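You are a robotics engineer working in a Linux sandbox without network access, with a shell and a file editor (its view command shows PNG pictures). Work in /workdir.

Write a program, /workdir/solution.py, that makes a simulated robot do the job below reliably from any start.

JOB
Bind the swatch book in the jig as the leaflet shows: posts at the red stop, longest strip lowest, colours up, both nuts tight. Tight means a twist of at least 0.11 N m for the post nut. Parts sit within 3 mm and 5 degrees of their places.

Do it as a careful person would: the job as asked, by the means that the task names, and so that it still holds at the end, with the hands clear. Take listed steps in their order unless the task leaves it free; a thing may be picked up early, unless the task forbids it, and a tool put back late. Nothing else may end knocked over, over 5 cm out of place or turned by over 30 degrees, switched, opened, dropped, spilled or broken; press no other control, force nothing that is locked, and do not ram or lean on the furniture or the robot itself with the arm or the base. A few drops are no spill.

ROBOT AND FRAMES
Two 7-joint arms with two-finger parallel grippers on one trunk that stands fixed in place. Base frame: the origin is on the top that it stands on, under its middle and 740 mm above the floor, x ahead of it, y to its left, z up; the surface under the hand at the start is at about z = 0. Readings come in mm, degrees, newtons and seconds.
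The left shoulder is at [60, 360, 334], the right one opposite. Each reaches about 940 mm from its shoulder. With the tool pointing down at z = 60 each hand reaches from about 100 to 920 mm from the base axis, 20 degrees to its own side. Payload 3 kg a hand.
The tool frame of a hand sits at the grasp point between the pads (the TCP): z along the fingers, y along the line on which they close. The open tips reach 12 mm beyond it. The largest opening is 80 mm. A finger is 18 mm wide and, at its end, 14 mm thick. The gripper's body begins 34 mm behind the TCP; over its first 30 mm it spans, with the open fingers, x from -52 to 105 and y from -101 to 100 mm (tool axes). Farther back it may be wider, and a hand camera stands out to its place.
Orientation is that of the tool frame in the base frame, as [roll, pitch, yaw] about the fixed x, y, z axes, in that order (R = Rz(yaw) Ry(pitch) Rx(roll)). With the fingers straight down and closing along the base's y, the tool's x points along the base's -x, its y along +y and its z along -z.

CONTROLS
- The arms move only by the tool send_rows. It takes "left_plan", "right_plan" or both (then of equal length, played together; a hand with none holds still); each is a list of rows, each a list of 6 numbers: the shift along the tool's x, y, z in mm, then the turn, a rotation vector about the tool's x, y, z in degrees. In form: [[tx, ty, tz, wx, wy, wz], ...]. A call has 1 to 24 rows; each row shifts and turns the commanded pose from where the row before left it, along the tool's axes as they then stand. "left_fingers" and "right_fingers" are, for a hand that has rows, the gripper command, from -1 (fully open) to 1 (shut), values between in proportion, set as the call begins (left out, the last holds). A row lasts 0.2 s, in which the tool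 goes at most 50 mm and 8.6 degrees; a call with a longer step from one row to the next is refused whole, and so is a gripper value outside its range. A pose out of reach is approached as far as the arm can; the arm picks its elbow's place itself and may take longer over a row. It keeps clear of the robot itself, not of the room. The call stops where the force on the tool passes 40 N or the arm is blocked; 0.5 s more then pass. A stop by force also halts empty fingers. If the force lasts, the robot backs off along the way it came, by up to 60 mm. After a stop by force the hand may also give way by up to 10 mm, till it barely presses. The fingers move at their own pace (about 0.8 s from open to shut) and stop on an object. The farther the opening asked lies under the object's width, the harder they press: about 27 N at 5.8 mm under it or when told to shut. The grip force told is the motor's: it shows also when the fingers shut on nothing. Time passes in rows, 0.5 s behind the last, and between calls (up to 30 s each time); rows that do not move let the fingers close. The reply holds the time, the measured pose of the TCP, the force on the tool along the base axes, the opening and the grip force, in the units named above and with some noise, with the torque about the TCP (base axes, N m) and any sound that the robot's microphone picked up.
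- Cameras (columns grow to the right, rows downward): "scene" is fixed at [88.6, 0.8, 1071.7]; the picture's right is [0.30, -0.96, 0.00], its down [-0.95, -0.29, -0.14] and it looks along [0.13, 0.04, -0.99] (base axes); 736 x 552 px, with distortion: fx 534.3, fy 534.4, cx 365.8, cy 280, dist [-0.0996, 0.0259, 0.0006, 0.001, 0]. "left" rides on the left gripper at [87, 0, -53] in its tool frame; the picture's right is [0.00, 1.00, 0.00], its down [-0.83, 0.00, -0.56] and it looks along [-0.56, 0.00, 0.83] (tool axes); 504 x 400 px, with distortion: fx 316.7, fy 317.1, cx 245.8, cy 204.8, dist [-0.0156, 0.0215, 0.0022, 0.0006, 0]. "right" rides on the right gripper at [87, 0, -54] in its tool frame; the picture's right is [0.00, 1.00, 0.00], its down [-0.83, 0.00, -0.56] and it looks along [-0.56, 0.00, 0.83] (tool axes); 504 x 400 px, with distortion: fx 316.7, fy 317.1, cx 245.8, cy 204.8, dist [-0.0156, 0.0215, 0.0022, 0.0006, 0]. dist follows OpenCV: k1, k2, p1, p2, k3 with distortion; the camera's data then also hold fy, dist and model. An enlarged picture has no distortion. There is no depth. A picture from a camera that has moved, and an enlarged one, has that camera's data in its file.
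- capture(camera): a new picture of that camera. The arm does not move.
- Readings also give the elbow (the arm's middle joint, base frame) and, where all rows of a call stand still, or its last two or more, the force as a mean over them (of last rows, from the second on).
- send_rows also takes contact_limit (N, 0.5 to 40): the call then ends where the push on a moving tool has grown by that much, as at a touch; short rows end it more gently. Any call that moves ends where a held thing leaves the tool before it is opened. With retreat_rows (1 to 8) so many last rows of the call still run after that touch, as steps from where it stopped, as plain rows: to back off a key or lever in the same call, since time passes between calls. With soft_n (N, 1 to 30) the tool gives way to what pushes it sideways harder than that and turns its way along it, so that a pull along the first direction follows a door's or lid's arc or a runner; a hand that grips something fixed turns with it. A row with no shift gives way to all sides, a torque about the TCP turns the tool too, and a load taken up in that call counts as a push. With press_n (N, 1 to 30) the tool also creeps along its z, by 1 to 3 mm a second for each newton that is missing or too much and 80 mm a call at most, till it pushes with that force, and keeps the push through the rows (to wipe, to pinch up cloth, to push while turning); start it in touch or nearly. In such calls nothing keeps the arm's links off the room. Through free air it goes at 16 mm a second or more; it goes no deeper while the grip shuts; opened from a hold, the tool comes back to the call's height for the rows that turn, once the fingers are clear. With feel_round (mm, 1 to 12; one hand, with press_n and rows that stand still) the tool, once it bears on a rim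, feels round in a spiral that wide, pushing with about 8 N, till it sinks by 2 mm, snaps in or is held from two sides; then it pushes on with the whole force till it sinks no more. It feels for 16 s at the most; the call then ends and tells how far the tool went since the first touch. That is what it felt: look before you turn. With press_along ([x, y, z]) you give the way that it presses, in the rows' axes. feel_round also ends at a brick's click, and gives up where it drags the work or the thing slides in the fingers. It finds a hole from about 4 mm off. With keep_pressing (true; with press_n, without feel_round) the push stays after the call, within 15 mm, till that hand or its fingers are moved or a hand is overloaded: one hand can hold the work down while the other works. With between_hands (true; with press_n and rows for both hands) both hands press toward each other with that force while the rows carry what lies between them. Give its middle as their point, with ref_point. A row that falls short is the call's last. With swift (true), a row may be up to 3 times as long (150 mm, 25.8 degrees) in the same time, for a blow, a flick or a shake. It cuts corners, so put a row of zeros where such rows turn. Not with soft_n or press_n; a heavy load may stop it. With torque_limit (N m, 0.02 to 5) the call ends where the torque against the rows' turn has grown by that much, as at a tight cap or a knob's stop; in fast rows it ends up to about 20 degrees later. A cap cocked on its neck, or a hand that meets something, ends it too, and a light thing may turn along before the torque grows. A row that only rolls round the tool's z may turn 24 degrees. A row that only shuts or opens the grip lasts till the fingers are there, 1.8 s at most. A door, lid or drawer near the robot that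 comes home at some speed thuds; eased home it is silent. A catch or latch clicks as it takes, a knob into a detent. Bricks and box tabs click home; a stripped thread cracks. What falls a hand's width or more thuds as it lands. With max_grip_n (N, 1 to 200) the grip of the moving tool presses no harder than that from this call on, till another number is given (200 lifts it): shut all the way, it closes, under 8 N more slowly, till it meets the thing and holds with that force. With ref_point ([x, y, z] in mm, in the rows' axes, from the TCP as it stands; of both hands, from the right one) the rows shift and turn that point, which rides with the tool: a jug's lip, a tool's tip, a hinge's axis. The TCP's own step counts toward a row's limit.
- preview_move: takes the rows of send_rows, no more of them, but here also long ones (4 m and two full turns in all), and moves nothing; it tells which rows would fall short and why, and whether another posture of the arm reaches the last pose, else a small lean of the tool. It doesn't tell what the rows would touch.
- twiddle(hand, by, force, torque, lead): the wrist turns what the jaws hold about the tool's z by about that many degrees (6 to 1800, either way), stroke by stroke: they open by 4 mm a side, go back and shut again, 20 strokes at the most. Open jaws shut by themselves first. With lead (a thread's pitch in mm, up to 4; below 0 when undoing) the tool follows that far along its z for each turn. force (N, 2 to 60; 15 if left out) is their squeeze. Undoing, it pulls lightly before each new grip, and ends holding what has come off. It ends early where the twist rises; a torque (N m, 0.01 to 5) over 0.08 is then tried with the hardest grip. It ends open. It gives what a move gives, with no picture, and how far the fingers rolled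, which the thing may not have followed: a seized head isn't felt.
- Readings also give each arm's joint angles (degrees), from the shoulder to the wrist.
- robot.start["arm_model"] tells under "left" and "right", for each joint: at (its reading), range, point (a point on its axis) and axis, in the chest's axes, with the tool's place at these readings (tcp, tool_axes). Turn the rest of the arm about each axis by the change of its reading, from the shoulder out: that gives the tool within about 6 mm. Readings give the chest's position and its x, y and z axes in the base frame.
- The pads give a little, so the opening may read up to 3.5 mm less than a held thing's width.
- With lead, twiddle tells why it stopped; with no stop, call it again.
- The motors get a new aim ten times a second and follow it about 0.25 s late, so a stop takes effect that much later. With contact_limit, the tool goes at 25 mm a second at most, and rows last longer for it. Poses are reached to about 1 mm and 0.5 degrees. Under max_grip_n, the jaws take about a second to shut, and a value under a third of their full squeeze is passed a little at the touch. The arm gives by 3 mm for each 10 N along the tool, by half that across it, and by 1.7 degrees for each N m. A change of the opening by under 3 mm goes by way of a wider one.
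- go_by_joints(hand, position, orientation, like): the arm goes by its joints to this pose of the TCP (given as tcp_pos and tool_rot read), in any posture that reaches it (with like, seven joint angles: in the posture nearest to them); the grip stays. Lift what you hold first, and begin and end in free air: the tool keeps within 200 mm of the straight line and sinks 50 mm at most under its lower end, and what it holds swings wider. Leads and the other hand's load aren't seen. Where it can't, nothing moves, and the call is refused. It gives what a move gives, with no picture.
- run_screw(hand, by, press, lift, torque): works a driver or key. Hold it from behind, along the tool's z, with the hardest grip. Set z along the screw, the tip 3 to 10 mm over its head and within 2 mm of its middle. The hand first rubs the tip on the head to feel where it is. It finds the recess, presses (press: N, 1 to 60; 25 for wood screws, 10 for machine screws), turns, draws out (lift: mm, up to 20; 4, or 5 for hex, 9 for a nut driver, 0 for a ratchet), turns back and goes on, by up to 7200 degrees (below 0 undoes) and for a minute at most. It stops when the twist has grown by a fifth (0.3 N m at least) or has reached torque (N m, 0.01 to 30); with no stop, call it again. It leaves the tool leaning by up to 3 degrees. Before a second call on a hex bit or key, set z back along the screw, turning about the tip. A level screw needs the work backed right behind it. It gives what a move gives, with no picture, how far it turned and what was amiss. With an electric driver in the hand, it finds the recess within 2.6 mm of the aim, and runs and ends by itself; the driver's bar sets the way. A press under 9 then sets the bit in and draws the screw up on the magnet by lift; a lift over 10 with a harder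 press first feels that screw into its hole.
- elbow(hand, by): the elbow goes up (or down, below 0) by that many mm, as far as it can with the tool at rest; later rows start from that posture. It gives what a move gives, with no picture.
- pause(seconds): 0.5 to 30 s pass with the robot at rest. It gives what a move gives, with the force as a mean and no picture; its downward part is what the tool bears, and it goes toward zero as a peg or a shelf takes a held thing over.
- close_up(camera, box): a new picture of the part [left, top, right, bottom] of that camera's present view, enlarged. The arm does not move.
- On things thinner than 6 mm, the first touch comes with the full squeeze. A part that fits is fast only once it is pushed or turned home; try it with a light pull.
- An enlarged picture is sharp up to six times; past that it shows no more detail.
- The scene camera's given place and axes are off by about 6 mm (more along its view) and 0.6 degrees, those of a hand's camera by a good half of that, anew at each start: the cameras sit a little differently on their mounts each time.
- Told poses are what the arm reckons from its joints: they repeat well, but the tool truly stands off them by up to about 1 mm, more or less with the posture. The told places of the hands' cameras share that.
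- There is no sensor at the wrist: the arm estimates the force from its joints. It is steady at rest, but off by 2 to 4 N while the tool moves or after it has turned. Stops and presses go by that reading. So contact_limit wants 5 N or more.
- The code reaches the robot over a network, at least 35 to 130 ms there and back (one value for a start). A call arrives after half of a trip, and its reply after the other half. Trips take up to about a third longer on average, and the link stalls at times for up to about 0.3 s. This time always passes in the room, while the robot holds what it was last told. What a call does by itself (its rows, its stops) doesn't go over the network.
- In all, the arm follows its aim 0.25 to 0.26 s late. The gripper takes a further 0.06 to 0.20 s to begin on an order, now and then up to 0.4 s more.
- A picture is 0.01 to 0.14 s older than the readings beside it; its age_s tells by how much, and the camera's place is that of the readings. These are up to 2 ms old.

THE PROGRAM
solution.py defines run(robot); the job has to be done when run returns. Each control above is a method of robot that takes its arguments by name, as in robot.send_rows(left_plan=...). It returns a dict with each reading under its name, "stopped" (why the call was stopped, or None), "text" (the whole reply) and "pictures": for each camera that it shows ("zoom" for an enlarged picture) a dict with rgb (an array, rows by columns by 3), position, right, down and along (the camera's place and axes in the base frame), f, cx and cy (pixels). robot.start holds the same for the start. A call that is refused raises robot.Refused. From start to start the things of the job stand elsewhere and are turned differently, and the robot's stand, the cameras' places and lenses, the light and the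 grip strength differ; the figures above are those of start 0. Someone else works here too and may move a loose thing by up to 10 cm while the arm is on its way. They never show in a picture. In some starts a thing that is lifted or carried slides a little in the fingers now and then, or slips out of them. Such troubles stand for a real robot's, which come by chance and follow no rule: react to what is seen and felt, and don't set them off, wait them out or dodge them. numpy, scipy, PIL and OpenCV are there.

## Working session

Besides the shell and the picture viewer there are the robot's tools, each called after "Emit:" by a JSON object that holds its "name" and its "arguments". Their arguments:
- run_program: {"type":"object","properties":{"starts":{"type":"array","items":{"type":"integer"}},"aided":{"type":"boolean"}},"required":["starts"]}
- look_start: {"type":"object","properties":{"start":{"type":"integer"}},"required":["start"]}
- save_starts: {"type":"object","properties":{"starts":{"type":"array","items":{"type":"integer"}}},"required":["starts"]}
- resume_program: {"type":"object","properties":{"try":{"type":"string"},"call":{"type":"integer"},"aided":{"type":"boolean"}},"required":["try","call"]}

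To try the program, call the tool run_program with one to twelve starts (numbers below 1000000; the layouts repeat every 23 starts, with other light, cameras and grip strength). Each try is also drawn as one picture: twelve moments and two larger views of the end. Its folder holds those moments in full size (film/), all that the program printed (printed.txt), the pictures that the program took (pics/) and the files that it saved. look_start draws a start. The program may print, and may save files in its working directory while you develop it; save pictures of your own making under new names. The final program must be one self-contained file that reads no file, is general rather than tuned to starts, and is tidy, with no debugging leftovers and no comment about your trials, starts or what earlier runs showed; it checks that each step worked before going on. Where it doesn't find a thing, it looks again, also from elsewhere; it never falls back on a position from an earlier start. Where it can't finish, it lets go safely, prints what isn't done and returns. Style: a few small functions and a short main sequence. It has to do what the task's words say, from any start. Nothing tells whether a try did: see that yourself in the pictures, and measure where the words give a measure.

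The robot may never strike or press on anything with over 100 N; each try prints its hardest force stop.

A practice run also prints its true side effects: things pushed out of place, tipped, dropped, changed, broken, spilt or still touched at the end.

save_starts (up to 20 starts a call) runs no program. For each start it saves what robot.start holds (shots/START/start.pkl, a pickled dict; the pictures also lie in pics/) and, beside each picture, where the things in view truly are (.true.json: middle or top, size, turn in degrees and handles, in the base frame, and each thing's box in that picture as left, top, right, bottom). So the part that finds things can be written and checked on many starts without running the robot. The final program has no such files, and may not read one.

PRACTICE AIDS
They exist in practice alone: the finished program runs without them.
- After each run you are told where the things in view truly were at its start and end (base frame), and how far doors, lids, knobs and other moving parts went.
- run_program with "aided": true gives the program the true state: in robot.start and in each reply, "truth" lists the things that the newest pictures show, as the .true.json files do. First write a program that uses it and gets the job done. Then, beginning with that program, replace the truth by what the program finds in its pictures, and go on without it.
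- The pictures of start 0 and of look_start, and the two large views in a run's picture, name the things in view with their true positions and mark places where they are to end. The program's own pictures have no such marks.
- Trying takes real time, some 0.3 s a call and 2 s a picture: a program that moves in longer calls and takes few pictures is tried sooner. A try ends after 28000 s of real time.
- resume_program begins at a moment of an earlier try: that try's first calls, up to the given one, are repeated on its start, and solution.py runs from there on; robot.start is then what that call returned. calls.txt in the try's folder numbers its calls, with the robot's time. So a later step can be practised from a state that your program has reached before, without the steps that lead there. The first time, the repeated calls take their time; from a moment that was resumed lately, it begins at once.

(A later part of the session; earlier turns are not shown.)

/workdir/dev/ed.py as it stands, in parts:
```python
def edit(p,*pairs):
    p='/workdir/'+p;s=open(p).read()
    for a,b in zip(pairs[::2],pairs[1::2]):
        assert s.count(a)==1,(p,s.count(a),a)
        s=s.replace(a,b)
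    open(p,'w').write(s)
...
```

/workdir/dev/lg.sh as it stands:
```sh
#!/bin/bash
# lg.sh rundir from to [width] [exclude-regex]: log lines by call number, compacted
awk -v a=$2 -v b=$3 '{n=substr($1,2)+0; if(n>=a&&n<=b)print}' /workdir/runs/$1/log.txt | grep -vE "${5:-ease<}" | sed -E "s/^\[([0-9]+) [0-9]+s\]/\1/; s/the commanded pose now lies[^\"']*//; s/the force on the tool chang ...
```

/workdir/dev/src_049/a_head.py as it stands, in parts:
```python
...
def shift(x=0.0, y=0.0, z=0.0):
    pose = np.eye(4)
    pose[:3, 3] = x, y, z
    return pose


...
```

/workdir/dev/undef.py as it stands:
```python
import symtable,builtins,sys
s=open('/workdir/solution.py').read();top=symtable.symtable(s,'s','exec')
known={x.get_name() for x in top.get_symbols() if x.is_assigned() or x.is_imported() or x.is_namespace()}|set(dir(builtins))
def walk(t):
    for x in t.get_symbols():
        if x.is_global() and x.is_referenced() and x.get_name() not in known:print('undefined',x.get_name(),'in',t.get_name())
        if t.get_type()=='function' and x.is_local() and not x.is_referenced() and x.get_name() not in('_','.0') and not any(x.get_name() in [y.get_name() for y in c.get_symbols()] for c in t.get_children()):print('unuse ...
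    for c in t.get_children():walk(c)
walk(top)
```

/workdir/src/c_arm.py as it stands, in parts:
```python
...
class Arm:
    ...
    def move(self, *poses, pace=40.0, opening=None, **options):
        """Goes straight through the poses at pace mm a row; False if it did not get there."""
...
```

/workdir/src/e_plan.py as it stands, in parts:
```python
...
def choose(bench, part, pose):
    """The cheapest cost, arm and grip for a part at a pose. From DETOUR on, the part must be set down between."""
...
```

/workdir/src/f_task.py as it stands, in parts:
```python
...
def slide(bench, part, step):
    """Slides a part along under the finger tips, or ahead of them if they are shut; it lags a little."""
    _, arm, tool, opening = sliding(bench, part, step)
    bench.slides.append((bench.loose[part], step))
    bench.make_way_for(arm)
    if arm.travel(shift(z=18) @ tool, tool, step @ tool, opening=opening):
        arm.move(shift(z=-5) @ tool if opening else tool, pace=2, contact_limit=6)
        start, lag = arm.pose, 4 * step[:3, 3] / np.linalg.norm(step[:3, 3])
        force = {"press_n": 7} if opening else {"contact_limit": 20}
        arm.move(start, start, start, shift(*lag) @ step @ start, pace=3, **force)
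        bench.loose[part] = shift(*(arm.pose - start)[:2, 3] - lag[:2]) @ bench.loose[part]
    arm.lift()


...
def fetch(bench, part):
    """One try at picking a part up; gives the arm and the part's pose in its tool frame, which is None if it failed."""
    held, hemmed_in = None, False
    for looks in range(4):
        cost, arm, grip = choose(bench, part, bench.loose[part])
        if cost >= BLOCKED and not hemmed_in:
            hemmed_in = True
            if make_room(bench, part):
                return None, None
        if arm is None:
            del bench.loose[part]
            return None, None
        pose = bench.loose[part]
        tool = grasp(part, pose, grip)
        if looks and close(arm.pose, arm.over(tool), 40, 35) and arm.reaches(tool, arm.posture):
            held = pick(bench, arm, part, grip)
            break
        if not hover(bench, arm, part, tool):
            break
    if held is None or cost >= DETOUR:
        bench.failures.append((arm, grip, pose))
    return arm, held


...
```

Emit:
{"name": "resume_program", "arguments": {"try": "049_start58", "call": 109}}

```text
start 58: the program ran to its end; ended at 521 s after 101 calls; force stops 1, the hardest at 40 N; side effects: none; picture: runs/053_start58/film.png
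truly, at the start (base frame, mm): back cover middle [440.0, 411.0, 19.0], turned 88.0 degrees; colour strip middle [272.0, -103.0, 13.0], turned 2.0 degrees; colour strip middle [354.0, 686.0, 9.0], turned -13.0 degrees; colour strip middle [270.0, 525.0, 14.0], turned 0.0 degrees; colour strip middle [270.0, 600.0, 14.0], turned 0.0 degrees; colour strip middle [270.0, 75.0, 14.0], turned 0.0 degrees; colour strip middle [267.0, 2.0, 14.0], turned -1.0 degrees; colour strip middle [303.0, 457.0, 13.0], turned 2.0 degrees; front cover middle [218.0, 157.0, 9.0], turned -8.0 degrees; post nut middle [386.0, 196.0, 12.0], turned 48.0 degrees; post nut middle [393.0, 124.0, 12.0], turned -91.0 degrees; green ink can middle [635.0, -30.0, 46.0], turned -87.0 degrees; orange ink can middle [645.0, -165.0, 46.0], turned -80.0 degrees; leaflet middle [604.0, 300.0, 133.0], turned -90.0 degrees
truly, at the end (base frame, mm): back cover middle [271.0, 300.0, 35.0], turned -90.0 degrees; colour strip middle [380.0, 0.0, 2.0], turned -91.0 degrees; colour strip middle [354.0, 686.0, 9.0], turned -13.0 degrees; colour strip middle [270.0, 525.0, 14.0], turned 0.0 degrees; colour strip middle [270.0, 600.0, 14.0], turned 0.0 degrees; colour strip middle [270.0, 75.0, 14.0], turned 0.0 degrees; colour strip middle [267.0, 2.0, 14.0], turned -1.0 degrees; colour strip middle [303.0, 457.0, 13.0], turned 2.0 degrees; front cover middle [218.0, 157.0, 9.0], turned -8.0 degrees; post nut middle [386.0, 196.0, 12.0], turned 48.0 degrees; post nut middle [393.0, 124.0, 12.0], turned -91.0 degrees; rubber wheel middle [403.0, -691.0, 22.0], turned -90.0 degrees; brush wheel middle [403.0, -611.0, 22.0], turned -90.0 degrees
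Stopped at: purple strip (enough fetching). Not done: purple strip, blue strip, teal strip, green strip, yellow strip, orange strip, red strip, front cover, first nut, second nut, tightening the nuts.
```

```bash
cd /workdir; dev/lg.sh 053_start58 14 110 190 "ease<|find_part|FIT fit_part|swing<|glide<|lift<|make_room purple|slide purple" | head -90
```

```text
17 FIT sight purple strip view 17 [325.57 314.33 8.64 89.71 14.62] q 0.73 moved [-0.37 0.27 -1.53 0.67 0.48 0.31]
17 FIT sight purple strip view 17 [325.47 314.43 8.62 89.58 14.5 ] q 0.83 moved [-0.27 0.37 -1.57 0.55 0.56 0.19]
17 >> choose purple strip -> (inf None None)
17 >> clearing purple strip -> (1164.8 purple strip [-0.58 -80. 0. -0. 0. ])
17 >> clearing purple strip -> (162.0 purple strip [0.15 20. 0. -0. 0. ])
17 >> choose purple strip -> (inf None None)
20 slide<make_room r [331.2 211.7 15.9] [179.8 -0.1 -0.6] w 0.0 q [27 54 40 102 -51 43 -85] {cl6} 
21 slide<make_room r [330.9 235.6 15.8] [179.8 -0.1 -0.6] w 0.0 q [29 57 40 97 -50 46 -86] {cl20} 
22 >> choose purple strip -> (1184.5 left0 (26.5 0 0 3 50.0 8.2))
24 FIT sight purple strip view 24 [325.15 331.88 9.13 89.41 14.79] q 0.97 moved [-2.46 -0.13 -0.43 0.29 0.71 -0.17]
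24 FIT sight purple strip view 24 [325.15 331.88 9.14 89.42 14.8 ] q 0.97 moved [-2.45 -0.13 -0.42 0.3 0.73 -0.16]
24 >> choose purple strip -> (inf None None)
24 >> clearing purple strip -> (164.8 purple strip [0.41 40. 0. -0. 0. ])
26 slide<make_room r [323.0 229.4 20.8] [-179.9 0.2 -0.8] w 0.0 q [29 55 41 100 -50 45 -85] {cl6} 
27 slide<make_room r [323.2 232.0 20.6] [-179.9 0.3 -0.7] w 0.0 q [29 56 41 99 -49 45 -85] {cl20} [ 'stopped in row 6 (right hand): the force on the tool passed its limit at 40 N (the readin
28 >> choose purple strip -> (inf None None)
30 FIT sight purple strip view 30 [325.31 333.17 9.07 89.4 14.61] q 0.97 moved [2.7 -0.18 -0.76 -0.18 -0.06 -0.01]
30 FIT sight purple strip view 30 [325.31 333.13 9.08 89.38 14.61] q 0.97 moved [2.66 -0.18 -0.75 -0.18 -0.11 -0.03]
30 >> choose purple strip -> (inf None None)
30 >> clearing purple strip -> (168.8 purple strip [0.42 40. 0. -0. 0. ])
32 slide<make_room r [323.9 230.9 20.6] [-179.8 0.4 -0.7] w 0.0 q [29 56 41 99 -49 45 -85] {cl6} [] 
33 slide<make_room r [324.6 246.4 20.3] [179.7 0.4 -0.7] w 0.0 q [31 57 41 95 -48 47 -86] {cl20} [ "stopped in row 12 (right hand): LIMIT; "] STOP
34 >> choose purple strip -> (1177.9 right0 (26.5 0 -20 7 50.0 14.2))
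36 FIT sight purple strip view 36 [325.38 341.75 13.02 89.05 14.47] q 0.99 moved [-2.95 1.37 3.05 -0.58 3.2 -0.35]
36 FIT sight purple strip view 36 [323.15 342.74 10.11 88.38 15.77] q 0.83 moved [-1.96 2.81 -0.33 0.94 2.21 -0.96]
36 >> choose purple strip -> (26.3 left0 (82.5 0 0 3 50.0 5.3))
36 >> choose purple strip -> (26.3 left0 (82.5 0 0 3 50.0 5.3))
40 FIT sight purple strip view 40 [325.96 341.73 14.15 88.63 15.22] q 0.69 moved [-0.03 -0.5 0.4 0.88 -0.44 -0.36]
40 FIT sight purple strip view 40 [325.95 341.74 14.12 88.63 15.12] q 0.66 moved [-0.02 -0.49 0.37 0.78 -0.46 -0.36]
40 >> choose purple strip -> (21.5 left0 (82.5 0 0 3 50.0 5.3))
41 pick<fetch l [335.4 343.2 49.3] [165.1 -3.3 -90.7] w 56.2 q [-62 11 57 167 -19 24 102] [] 
42 FIT sight purple strip view 42 [325.95 342.07 13.35 88.71 14.21] q 0.66 moved [0.38 -0.19 -0.76 -0.97 -0.29 0.02]
42 FIT sight purple strip view 42 [325.96 342.06 13.36 88.71 14.27] q 0.66 moved [0.37 -0.19 -0.75 -0.91 -0.29 0.03]
47 pick<fetch l [328.7 342.7 23.5] [165.9 -2.7 -90.8] w 56.2 q [-44 16 36 166 -30 18 111] {cl8} [] 
48 fingers<pick l [328.1 342.6 23.3] [165.4 -3.0 -90.6] w 49.0 q [-45 16 37 166 -29 18 110] [] 
49 pick<fetch l [327.9 342.1 34.2] [166.4 -3.0 -90.8] w 0.0 q [-49 13 43 168 -24 18 106] [ 'stopped in row 4 (left hand): the held thing left the tool; the commanded pose is now the measured
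49 >> pick left0 purple strip -> None
49 >> choose purple strip -> (36.6 left0 (82.5 180 0 3 50.0 5.3))
52 FIT sight purple strip view 52 [323.58 339.69 16.81 84.71 11.89] q 0.93 moved [-2.57 3.08 2.67 -2.77 1.03 -4.11]
52 FIT sight purple strip view 52 [323.59 339.67 16.71 84.69 12.08] q 0.93 moved [-2.59 3.04 2.58 -2.58 1.05 -4.11]
52 >> choose purple strip -> (57.8 left0 (98.5 0 20 3 50.0 31.9))
55 FIT sight purple strip view 55 [324.29 340.29 17.29 84.5 14.57] q 0.93 moved [0.6 -0.54 0.65 2.72 0.43 0.04]
55 FIT sight purple strip view 55 [324.21 340.31 17.16 84.58 13.71] q 0.97 moved [0.63 -0.5 0.51 1.83 0.33 0.04]
55 >> choose purple strip -> (27.6 left0 (82.5 180 0 3 50.0 5.3))
58 FIT sight purple strip view 58 [323.51 339.97 17.02 84.68 12.02] q 0.89 moved [-0.37 0.62 -0.32 -1.66 -0.39 -0.05]
58 FIT sight purple strip view 58 [323.52 339.98 17.03 84.67 12.13] q 0.89 moved [-0.37 0.62 -0.31 -1.54 -0.39 -0.05]
58 >> choose purple strip -> (54.0 left0 (98.5 0 20 3 50.0 31.9))
61 FIT sight purple strip view 61 [324.22 339.95 17.13 84.49 15.07] q 0.97 moved [0.03 -0.68 0.24 2.97 0.47 0.09]
61 FIT sight purple strip view 61 [324.15 339.97 17.01 84.58 14.09] q 0.99 moved [0.04 -0.63 0.11 1.96 0.36 0.08]
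61 >> choose purple strip -> (27.5 left0 (82.5 180 0 3 50.0 5.3))
64 FIT sight purple strip view 64 [323.47 339.86 16.83 84.73 11.99] q 0.91 moved [-0.15 0.61 -0.34 -2.14 -0.3 -0.04]
64 FIT sight purple strip view 64 [323.48 339.86 16.86 84.72 12.1 ] q 0.91 moved [-0.15 0.61 -0.31 -2.02 -0.32 -0.04]
64 >> choose purple strip -> (74.9 left0 (98.5 0 20 3 50.0 31.9))
67 FIT sight purple strip view 67 [324.15 340.19 17.06 84.53 14.74] q 0.95 moved [0.36 -0.59 0.35 2.66 0.46 0.05]
67 FIT sight purple strip view 67 [324.05 340.23 16.91 84.66 13.56] q 0.95 moved [0.41 -0.51 0.19 1.44 0.34 0.06]
67 >> choose purple strip -> (33.4 left0 (74.5 180 0 3 50.0 4.5))
70 FIT sight purple strip view 70 [323.74 339.99 16.79 84.71 11.94] q 0.89 moved [-0.25 0.25 -0.21 -1.65 -0.27 -0.09]
70 FIT sight purple strip view 70 [323.74 339.99 16.81 84.7 12.02] q 0.89 moved [-0.25 0.26 -0.18 -1.56 -0.27 -0.09]
70 >> choose purple strip -> (74.7 left0 (98.5 0 20 3 50.0 31.9))
73 FIT sight purple strip view 73 [324.05 340.15 17.08 84.55 14.52] q 0.87 moved [0.16 -0.24 0.33 2.53 0.44 0.08]
73 FIT sight purple strip view 73 [324. 340.17 17. 84.62 13.8 ] q 0.89 moved [0.18 -0.2 0.25 1.77 0.37 0.08]
73 >> choose purple strip -> (27.7 left0 (82.5 180 0 3 50.0 5.3))
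76 FIT sight purple strip view 76 [323.32 339.92 16.87 84.72 11.95] q 0.91 moved [-0.29 0.6 -0.3 -1.83 -0.41 -0.07]
76 FIT sight purple strip view 76 [323.33 339.92 16.88 84.71 12.05] q 0.91 moved [-0.29 0.59 -0.29 -1.72 -0.42 -0.07]
76 >> choose purple strip -> (79.7 right0 (82.5 0 0 3 50.0 5.3))
81 FIT sight purple strip view 81 [323.71 340.86 16.36 85.11 12.27] q 0.77 moved [1.01 -0.39 -0.36 0.35 -0.01 0.42]
81 FIT sight purple strip view 81 [323.71 340.84 16.42 85.11 12.26] q 0.79 moved [0.98 -0.38 -0.3 0.34 0. 0.42]
81 >> choose purple strip -> (76.3 right0 (82.5 0 0 3 50.0 5.3))
82 pick<fetch r [331.2 343.2 53.3] [169.0 -4.6 -94.0] w 55.4 q [47 72 39 54 -30 71 -8] [] 
83 FIT sight purple strip view 83 [323.91 340.67 16.26 85.13 11.73] q 0.85 moved [-0.14 -0.24 -0.13 -0.49 -0.21 -0.03]
83 FIT sight purple strip view 83 [323.91 340.66 16.26 85.13 11.73] q 0.85 moved [-0.15 -0.24 -0.12 -0.49 -0.21 -0.02]
88 pick<fetch r [326.2 341.5 26.7] [169.3 -4.5 -94.2] w 55.4 q [47 74 38 55 -31 68 -8] {cl8} [] 
89 fingers<pick r [325.8 341.5 26.4] [169.2 -4.4 -94.2] w 49.0 q [47 74 38 55 -31 68 -8] [] 
90 pick<fetch r [325.4 340.8 55.0] [169.5 -4.4 -94.3] w 49.0 q [45 71 42 58 -33 70 -6] [] 
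91 FIT in_hand purple strip view 91 [323.9 339.49 44.13 84.87 15.8 ] q 0.72 moved [-0.39 -0.51 -0.67 0.82 6.46 -0.07]
91 FIT in_hand purple strip view 91 [323.92 340. 44.02 84.88 15.82] q 0.83 moved [0.13 -0.5 -0.74 0.82 6.49 -0.06]
91 FIT in_hand purple strip view 91 [323.47 340.3 43.98 85.28 14.41] q 0.88 moved [0.4 -0.04 -0.84 -1.23 6.48 0.06]
91 FIT in_hand purple strip view 91 [323.92 340. 44.02 84.88 15.82] q 0.83 moved [0.13 -0.5 -0.74 0.82 6.49 -0.06]
91 FIT in_hand purple strip view 91 [323.9 339.49 44.13 84.87 15.8 ] q 0.72 moved [-0.39 -0.51 -0.67 0.82 6.46 -0.07]
91 FIT in_hand purple strip view 91 [323.92 340. 44.02 84.88 15.82] q 0.83 moved [0.13 -0.5 -0.74 0.82 6.49 -0.06]
91 >> pick right0 purple strip -> [0.19 -0.12 10.35 -0.17 179.81]
91 >> free_spot right0 purple strip -> [380. 0. 3. 90. 0.]
93 set_down<deliver r [380.2 0.3 13.8] [179.9 0.3 -90.4] w 49.0 q [6 36 35 134 -54 24 -4] {cl8} [] 
94 fingers<let_go r [380.4 0.5 13.4] [179.9 0.3 -90.4] w 58.0 q [6 36 35 134 -54 24 -4] [] 
95 >> set_down right0 purple strip -> None
97 FIT sight purple strip view 97 [380.33 0.39 2.37 90.15 0.32] q 0.98 moved [0.39 -0.33 -0.63 0.32 0. 0.15]
97 FIT sight purple strip view 97 [380.32 0.38 2.39 90.15 0.3 ] q 0.98 moved [0.38 -0.32 -0.61 0.3 0.01 0.15]
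```

```bash
cd /workdir && python - <<'E'
import sys;sys.path.insert(0,'dev')
from ed import edit
edit('src/f_task.py','''        force = {"press_n": 7} if opening else {"contact_limit": 20}
        arm.move(start, start, start, shift(*lag) @ step @ start, pace=3, **force)
''','''        manner = {"pace": 3, "press_n": 7} if opening else {"pace": 1.5, "contact_limit": 15}
        arm.move(start, start, start, shift(*lag) @ step @ start, **manner)
''','''    """One try at picking a part up; gives the arm and the part's pose in its tool frame, which is None if it failed."""
    held, hemmed_in = None, False
    for looks in range(4):
        cost, arm, grip = choose(bench, part, bench.loose[part])
''','''    """One try at picking a part up; gives the arm and the part's pose in its tool frame, which is None if it failed.

    The first two close looks may change the choice of grip.
    """
    held, hemmed_in = None, False
    for looks in range(4):
        if looks < 3:
            cost, arm, grip = choose(bench, part, bench.loose[part])
''')
E
dev/mkd.sh && python dev/undef.py | grep undefined; cp -r src dev/src_054
```

```text
undefined _CALLER in _note
```

Emit:
{"name": "run_program", "arguments": {"starts": [101,36,41,43,45,63,62,67]}}

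```text
start 101: the program ran to its end; ended at 2371 s after 1217 calls; force stops 2, the hardest at 48 N; side effects: none; picture: runs/054_start101/film.png
truly, at the start (base frame, mm): back cover middle [353.0, 261.0, 28.0], turned -60.0 degrees; colour strip middle [182.0, -58.0, 12.0], turned 11.0 degrees; colour strip middle [181.0, 736.0, 12.0], turned 3.0 degrees; colour strip middle [220.0, 575.0, 14.0], turned 0.0 degrees; colour strip middle [216.0, 644.0, 14.0], turned -2.0 degrees; colour strip middle [216.0, 131.0, 14.0], turned -2.0 degrees; colour strip middle [220.0, 50.0, 14.0], turned 0.0 degrees; colour strip middle [220.0, 500.0, 14.0], turned 0.0 degrees; front cover middle [83.0, 243.0, 2.0], turned 6.0 degrees; post nut middle [330.0, 130.0, 12.0], turned 137.0 degrees; post nut middle [444.0, 117.0, 12.0], turned 131.0 degrees; green ink can middle [585.0, 20.0, 46.0], turned -87.0 degrees; orange ink can middle [595.0, -115.0, 46.0], turned -80.0 degrees; leaflet middle [562.0, 361.0, 133.0], turned -90.0 degrees
truly, at the end (base frame, mm): back cover middle [306.0, 426.0, 29.0], turned -88.0 degrees; colour strip middle [305.0, 430.0, 16.0], turned -88.0 degrees; colour strip middle [305.0, 436.0, 18.0], turned -88.0 degrees; colour strip middle [306.0, 442.0, 20.0], turned -88.0 degrees; colour strip middle [305.0, 448.0, 22.0], turned -88.0 degrees; colour strip middle [305.0, 453.0, 25.0], turned -88.0 degrees; colour strip middle [305.0, 459.0, 27.0], turned -88.0 degrees; colour strip middle [304.0, 465.0, 29.0], turned -88.0 degrees; front cover middle [304.0, 470.0, 32.0], turned -88.0 degrees; post nut middle [305.0, 449.0, 52.0], turned 49.0 degrees; post nut middle [304.0, 500.0, 41.0], turned -151.0 degrees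; rubber wheel middle [353.0, -641.0, 22.0], turned -90.0 degrees; brush wheel middle [353.0, -561.0, 22.0], turned -90.0 degrees; leaflet middle [554.0, -440.0, 133.0], turned -90.0 degrees
Stopped at: second nut (I could not bring it to its place). Not done: second nut, tightening the nuts.

start 36: the program ran to its end; ended at 1043 s after 450 calls; force stops 1, the hardest at 40 N; side effects: none; picture: runs/054_start36/film.png
truly, at the start (base frame, mm): back cover middle [389.0, 215.0, 19.0], turned 75.0 degrees; colour strip middle [272.0, -408.0, 11.0], turned -3.0 degrees; colour strip middle [266.0, 386.0, 14.0], turned 1.0 degrees; colour strip middle [270.0, 225.0, 14.0], turned 0.0 degrees; colour strip middle [270.0, 300.0, 14.0], turned 0.0 degrees; colour strip middle [270.0, -225.0, 14.0], turned 0.0 degrees; colour strip middle [266.0, -297.0, 14.0], turned -1.0 degrees; colour strip middle [146.0, 35.0, 2.0], turned 22.0 degrees; front cover middle [218.0, -147.0, 9.0], turned -6.0 degrees; post nut middle [370.0, -184.0, 12.0], turned -105.0 degrees; post nut middle [414.0, -260.0, 12.0], turned 16.0 degrees; green ink can middle [635.0, -330.0, 46.0], turned -87.0 degrees; leaflet middle [569.0, 52.0, 133.0], turned -90.0 degrees; orange ink can middle [645.0, -465.0, 46.0], turned -80.0 degrees
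truly, at the end (base frame, mm): back cover middle [270.0, 1.0, 35.0], turned -90.0 degrees; colour strip middle [269.0, 6.0, 21.0], turned -90.0 degrees; colour strip middle [271.0, 12.0, 24.0], turned -90.0 degrees; colour strip middle [270.0, 17.0, 27.0], turned -90.0 degrees; colour strip middle [270.0, 23.0, 30.0], turned -89.0 degrees; colour strip middle [270.0, 29.0, 33.0], turned -90.0 degrees; colour strip middle [270.0, 34.0, 36.0], turned -89.0 degrees; colour strip middle [270.0, 39.0, 39.0], turned -90.0 degrees; front cover middle [270.0, 44.0, 42.0], turned -90.0 degrees; post nut middle [270.0, 73.0, 55.0], turned 113.0 degrees; post nut middle [270.0, 21.0, 55.0], turned -40.0 degrees; plastic ball middle [197.0, -667.0, 16.0], turned -90.0 degrees; steel ball middle [197.0, -625.0, 16.0], turned -90.0 degrees; glass ball middle [197.0, -583.0, 16.0], turned -90.0 degrees; thumb nut middle [400.0, -658.0, 13.0], turned 180.0 degrees; thumb nut middle [400.0, -590.0, 13.0], turned 180.0 degrees
The swatch book is bound.

start 41: the program ran to its end; ended at 1222 s after 519 calls; force stops 0; side effects: none; picture: runs/054_start41/film.png
truly, at the start (base frame, mm): back cover middle [398.0, 421.0, 26.0], turned -121.0 degrees; colour strip middle [367.0, -84.0, 8.0], turned 12.0 degrees; colour strip middle [274.0, 686.0, 14.0], turned 4.0 degrees; colour strip middle [270.0, 525.0, 14.0], turned 0.0 degrees; colour strip middle [270.0, 600.0, 14.0], turned 0.0 degrees; colour strip middle [270.0, 75.0, 14.0], turned 0.0 degrees; colour strip middle [270.0, 0.0, 14.0], turned 0.0 degrees; colour strip middle [257.0, 456.0, 14.0], turned -2.0 degrees; front cover middle [270.0, 150.0, 14.0], turned 0.0 degrees; post nut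 middle [442.0, 284.0, 12.0], turned 41.0 degrees; post nut middle [438.0, 119.0, 12.0], turned -58.0 degrees; green ink can middle [635.0, -30.0, 46.0], turned -87.0 degrees; leaflet middle [608.0, 286.0, 133.0], turned -91.0 degrees; orange ink can middle [645.0, -165.0, 46.0], turned -80.0 degrees
truly, at the end (base frame, mm): back cover middle [270.0, 299.0, 35.0], turned -90.0 degrees; colour strip middle [269.0, 305.0, 22.0], turned -90.0 degrees; colour strip middle [270.0, 311.0, 24.0], turned -89.0 degrees; colour strip middle [270.0, 317.0, 27.0], turned -90.0 degrees; colour strip middle [270.0, 321.0, 30.0], turned -89.0 degrees; colour strip middle [269.0, 327.0, 33.0], turned -89.0 degrees; colour strip middle [269.0, 333.0, 36.0], turned -90.0 degrees; colour strip middle [269.0, 338.0, 39.0], turned -90.0 degrees; front cover middle [269.0, 343.0, 42.0], turned -90.0 degrees; post nut middle [269.0, 371.0, 55.0], turned -134.0 degrees; post nut middle [270.0, 319.0, 55.0], turned 67.0 degrees; rubber wheel middle [403.0, -691.0, 22.0], turned -90.0 degrees; brush wheel middle [403.0, -611.0, 22.0], turned -90.0 degrees
The swatch book is bound.

start 43: the program ran to its end; ended at 1863 s after 811 calls; force stops 0; side effects: none; picture: runs/054_start43/film.png
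truly, at the start (base frame, mm): back cover middle [383.0, 638.0, 19.0], turned -97.0 degrees; colour strip middle [277.0, -7.0, 12.0], turned 8.0 degrees; colour strip middle [356.0, 801.0, 9.0], turned -6.0 degrees; colour strip middle [276.0, 631.0, 14.0], turned 0.0 degrees; colour strip middle [270.0, 700.0, 14.0], turned 0.0 degrees; colour strip middle [270.0, 175.0, 14.0], turned 0.0 degrees; colour strip middle [270.0, 100.0, 14.0], turned 0.0 degrees; colour strip middle [150.0, 534.0, 2.0], turned -37.0 degrees; front cover middle [301.0, 244.0, 14.0], turned 0.0 degrees; post nut middle [405.0, 286.0, 12.0], turned -87.0 degrees; post nut middle [391.0, 160.0, 12.0], turned 57.0 degrees; green ink can middle [635.0, 70.0, 46.0], turned -87.0 degrees; orange ink can middle [645.0, -65.0, 46.0], turned -80.0 degrees; keeper bar middle [335.0, -110.0, 15.0], turned 0.0 degrees; leaflet middle [584.0, 366.0, 133.0], turned -87.0 degrees; thumb nut middle [400.0, -190.0, 13.0], turned -180.0 degrees
truly, at the end (base frame, mm): back cover middle [270.0, 400.0, 35.0], turned -90.0 degrees; colour strip middle [270.0, 405.0, 22.0], turned -91.0 degrees; colour strip middle [270.0, 411.0, 24.0], turned -91.0 degrees; colour strip middle [270.0, 417.0, 27.0], turned -91.0 degrees; colour strip middle [269.0, 422.0, 30.0], turned -91.0 degrees; colour strip middle [270.0, 428.0, 33.0], turned -91.0 degrees; colour strip middle [270.0, 433.0, 36.0], turned -91.0 degrees; colour strip middle [270.0, 439.0, 39.0], turned -91.0 degrees; front cover middle [270.0, 444.0, 42.0], turned -91.0 degrees; post nut middle [270.0, 472.0, 55.0], turned -28.0 degrees; post nut middle [270.0, 420.0, 55.0], turned 25.0 degrees; rubber wheel middle [403.0, -591.0, 22.0], turned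 -90.0 degrees; brush wheel middle [403.0, -511.0, 22.0], turned -90.0 degrees
The swatch book is bound.

start 45: the program ran to its end; ended at 1335 s after 583 calls; force stops 0; side effects: none; picture: runs/054_start45/film.png
truly, at the start (base frame, mm): back cover middle [403.0, 428.0, 27.0], turned 149.0 degrees; colour strip middle [254.0, 8.0, 14.0], turned 0.0 degrees; colour strip middle [163.0, 799.0, 2.0], turned 1.0 degrees; colour strip middle [272.0, 634.0, 14.0], turned 0.0 degrees; colour strip middle [266.0, 704.0, 14.0], turned 4.0 degrees; colour strip middle [270.0, 175.0, 14.0], turned 0.0 degrees; colour strip middle [264.0, 105.0, 14.0], turned 0.0 degrees; colour strip middle [270.0, 550.0, 14.0], turned 0.0 degrees; front cover middle [270.0, 253.0, 14.0], turned -1.0 degrees; post nut middle [442.0, 307.0, 12.0], turned -25.0 degrees; post nut middle [407.0, 170.0, 12.0], turned 114.0 degrees; green ink can middle [635.0, 70.0, 46.0], turned -87.0 degrees; orange ink can middle [645.0, -65.0, 46.0], turned -80.0 degrees; leaflet middle [606.0, 410.0, 133.0], turned -91.0 degrees; keeper bar middle [335.0, -110.0, 15.0], turned 0.0 degrees
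truly, at the end (base frame, mm): back cover middle [270.0, 400.0, 35.0], turned -90.0 degrees; colour strip middle [271.0, 405.0, 22.0], turned -89.0 degrees; colour strip middle [270.0, 411.0, 24.0], turned -90.0 degrees; colour strip middle [270.0, 416.0, 27.0], turned -89.0 degrees; colour strip middle [271.0, 422.0, 30.0], turned -90.0 degrees; colour strip middle [270.0, 427.0, 33.0], turned -89.0 degrees; colour strip middle [270.0, 433.0, 36.0], turned -89.0 degrees; colour strip middle [270.0, 438.0, 39.0], turned -89.0 degrees; front cover middle [270.0, 444.0, 42.0], turned -89.0 degrees; post nut middle [270.0, 472.0, 55.0], turned 127.0 degrees; post nut middle [270.0, 420.0, 55.0], turned 38.0 degrees; rubber wheel middle [403.0, -591.0, 22.0], turned -90.0 degrees; brush wheel middle [403.0, -511.0, 22.0], turned -90.0 degrees
The swatch book is bound.

start 63: the program ran to its end; ended at 1174 s after 482 calls; force stops 0; side effects: none; picture: runs/054_start63/film.png
truly, at the start (base frame, mm): back cover middle [395.0, 445.0, 28.0], turned 173.0 degrees; colour strip middle [316.0, -9.0, 11.0], turned -8.0 degrees; colour strip middle [279.0, 789.0, 14.0], turned -2.0 degrees; colour strip middle [270.0, 625.0, 14.0], turned 0.0 degrees; colour strip middle [270.0, 700.0, 14.0], turned 0.0 degrees; colour strip middle [270.0, 175.0, 14.0], turned 0.0 degrees; colour strip middle [267.0, 93.0, 14.0], turned -3.0 degrees; colour strip middle [270.0, 550.0, 14.0], turned 0.0 degrees; front cover middle [303.0, 245.0, 13.0], turned -2.0 degrees; post nut middle [419.0, 260.0, 12.0], turned -77.0 degrees; post nut middle [378.0, 174.0, 12.0], turned 174.0 degrees; green ink can middle [635.0, 70.0, 46.0], turned -87.0 degrees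; leaflet middle [604.0, 400.0, 133.0], turned -90.0 degrees; orange ink can middle [645.0, -65.0, 46.0], turned -80.0 degrees; keeper bar middle [335.0, -110.0, 15.0], turned 0.0 degrees; thumb nut middle [400.0, -190.0, 13.0], turned 180.0 degrees
truly, at the end (base frame, mm): back cover middle [270.0, 400.0, 35.0], turned -90.0 degrees; colour strip middle [271.0, 405.0, 21.0], turned -89.0 degrees; colour strip middle [271.0, 410.0, 24.0], turned -90.0 degrees; colour strip middle [271.0, 416.0, 27.0], turned -90.0 degrees; colour strip middle [270.0, 421.0, 30.0], turned -90.0 degrees; colour strip middle [270.0, 427.0, 33.0], turned -90.0 degrees; colour strip middle [269.0, 432.0, 36.0], turned -89.0 degrees; colour strip middle [269.0, 437.0, 39.0], turned -89.0 degrees; front cover middle [270.0, 443.0, 42.0], turned -89.0 degrees; post nut middle [270.0, 472.0, 55.0], turned 171.0 degrees; post nut middle [270.0, 420.0, 55.0], turned 147.0 degrees; rubber wheel middle [403.0, -591.0, 22.0], turned -90.0 degrees; brush wheel middle [403.0, -511.0, 22.0], turned -90.0 degrees
The swatch book is bound.

start 62: the program ran to its end; ended at 1189 s after 480 calls; force stops 0; side effects: none; picture: runs/054_start62/film.png
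truly, at the start (base frame, mm): back cover middle [376.0, 400.0, 27.0], turned 109.0 degrees; colour strip middle [339.0, -99.0, 10.0], turned 8.0 degrees; colour strip middle [234.0, 706.0, 12.0], turned -3.0 degrees; colour strip middle [270.0, 525.0, 14.0], turned 0.0 degrees; colour strip middle [263.0, 634.0, 14.0], turned -1.0 degrees; colour strip middle [270.0, 75.0, 14.0], turned 0.0 degrees; colour strip middle [264.0, -9.0, 14.0], turned 1.0 degrees; colour strip middle [270.0, 450.0, 14.0], turned 0.0 degrees; front cover middle [162.0, 180.0, 2.0], turned 5.0 degrees; post nut middle [452.0, 247.0, 12.0], turned -113.0 degrees; post nut middle [420.0, 124.0, 12.0], turned -117.0 degrees; green ink can middle [635.0, -30.0, 46.0], turned -87.0 degrees; orange ink can middle [645.0, -165.0, 46.0], turned -80.0 degrees; leaflet middle [601.0, 315.0, 133.0], turned -92.0 degrees; keeper bar middle [335.0, -210.0, 15.0], turned 0.0 degrees
truly, at the end (base frame, mm): back cover middle [270.0, 300.0, 35.0], turned -90.0 degrees; colour strip middle [270.0, 306.0, 22.0], turned -89.0 degrees; colour strip middle [270.0, 312.0, 24.0], turned -90.0 degrees; colour strip middle [270.0, 317.0, 27.0], turned -90.0 degrees; colour strip middle [270.0, 323.0, 30.0], turned -90.0 degrees; colour strip middle [270.0, 328.0, 33.0], turned -90.0 degrees; colour strip middle [269.0, 334.0, 36.0], turned -90.0 degrees; colour strip middle [270.0, 338.0, 39.0], turned -90.0 degrees; front cover middle [270.0, 344.0, 42.0], turned -90.0 degrees; post nut middle [270.0, 372.0, 55.0], turned 78.0 degrees; post nut middle [270.0, 320.0, 55.0], turned -18.0 degrees; rubber wheel middle [403.0, -691.0, 22.0], turned -90.0 degrees; brush wheel middle [403.0, -611.0, 22.0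], turned -90.0 degrees
The swatch book is bound.

start 67: the program ran to its end; ended at 1581 s after 752 calls; force stops 2, the hardest at 40 N; side effects: none; picture: runs/054_start67/film.png
truly, at the start (base frame, mm): back cover middle [392.0, 454.0, 31.0], turned -115.0 degrees; colour strip middle [355.0, 32.0, 9.0], turned 0.0 degrees; colour strip middle [200.0, 792.0, 9.0], turned 1.0 degrees; colour strip middle [242.0, 628.0, 13.0], turned 0.0 degrees; colour strip middle [270.0, 700.0, 14.0], turned 0.0 degrees; colour strip middle [270.0, 175.0, 14.0], turned 0.0 degrees; colour strip middle [270.0, 100.0, 14.0], turned 0.0 degrees; colour strip middle [187.0, 525.0, 2.0], turned 31.0 degrees; front cover middle [270.0, 250.0, 14.0], turned 0.0 degrees; post nut middle [361.0, 239.0, 12.0], turned 14.0 degrees; post nut middle [445.0, 134.0, 12.0], turned 13.0 degrees; green ink can middle [635.0, 70.0, 46.0], turned -87.0 degrees; orange ink can middle [645.0, -65.0, 46.0], turned -80.0 degrees; keeper bar middle [335.0, -110.0, 15.0], turned 0.0 degrees; thumb nut middle [400.0, -190.0, 13.0], turned 180.0 degrees; leaflet middle [585.0, 423.0, 133.0], turned -89.0 degrees
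truly, at the end (base frame, mm): back cover middle [270.0, 399.0, 35.0], turned -90.0 degrees; colour strip middle [270.0, 405.0, 21.0], turned -89.0 degrees; colour strip middle [270.0, 410.0, 24.0], turned -89.0 degrees; colour strip middle [270.0, 416.0, 27.0], turned -89.0 degrees; colour strip middle [271.0, 421.0, 30.0], turned -89.0 degrees; colour strip middle [269.0, 427.0, 33.0], turned -90.0 degrees; colour strip middle [269.0, 432.0, 36.0], turned -90.0 degrees; colour strip middle [269.0, 437.0, 39.0], turned -90.0 degrees; front cover middle [270.0, 443.0, 42.0], turned -90.0 degrees; post nut middle [362.0, 389.0, 12.0], turned -55.0 degrees; post nut middle [280.0, 195.0, 15.0], turned -174.0 degrees; rubber wheel middle [403.0, -591.0, 22.0], turned -90.0 degrees; brush wheel middle [403.0, -511.0, 22.0], turned -90.0 degrees
Stopped at: first nut (I could not bring it to its place). Not done: first nut, second nut, tightening the nuts.
```

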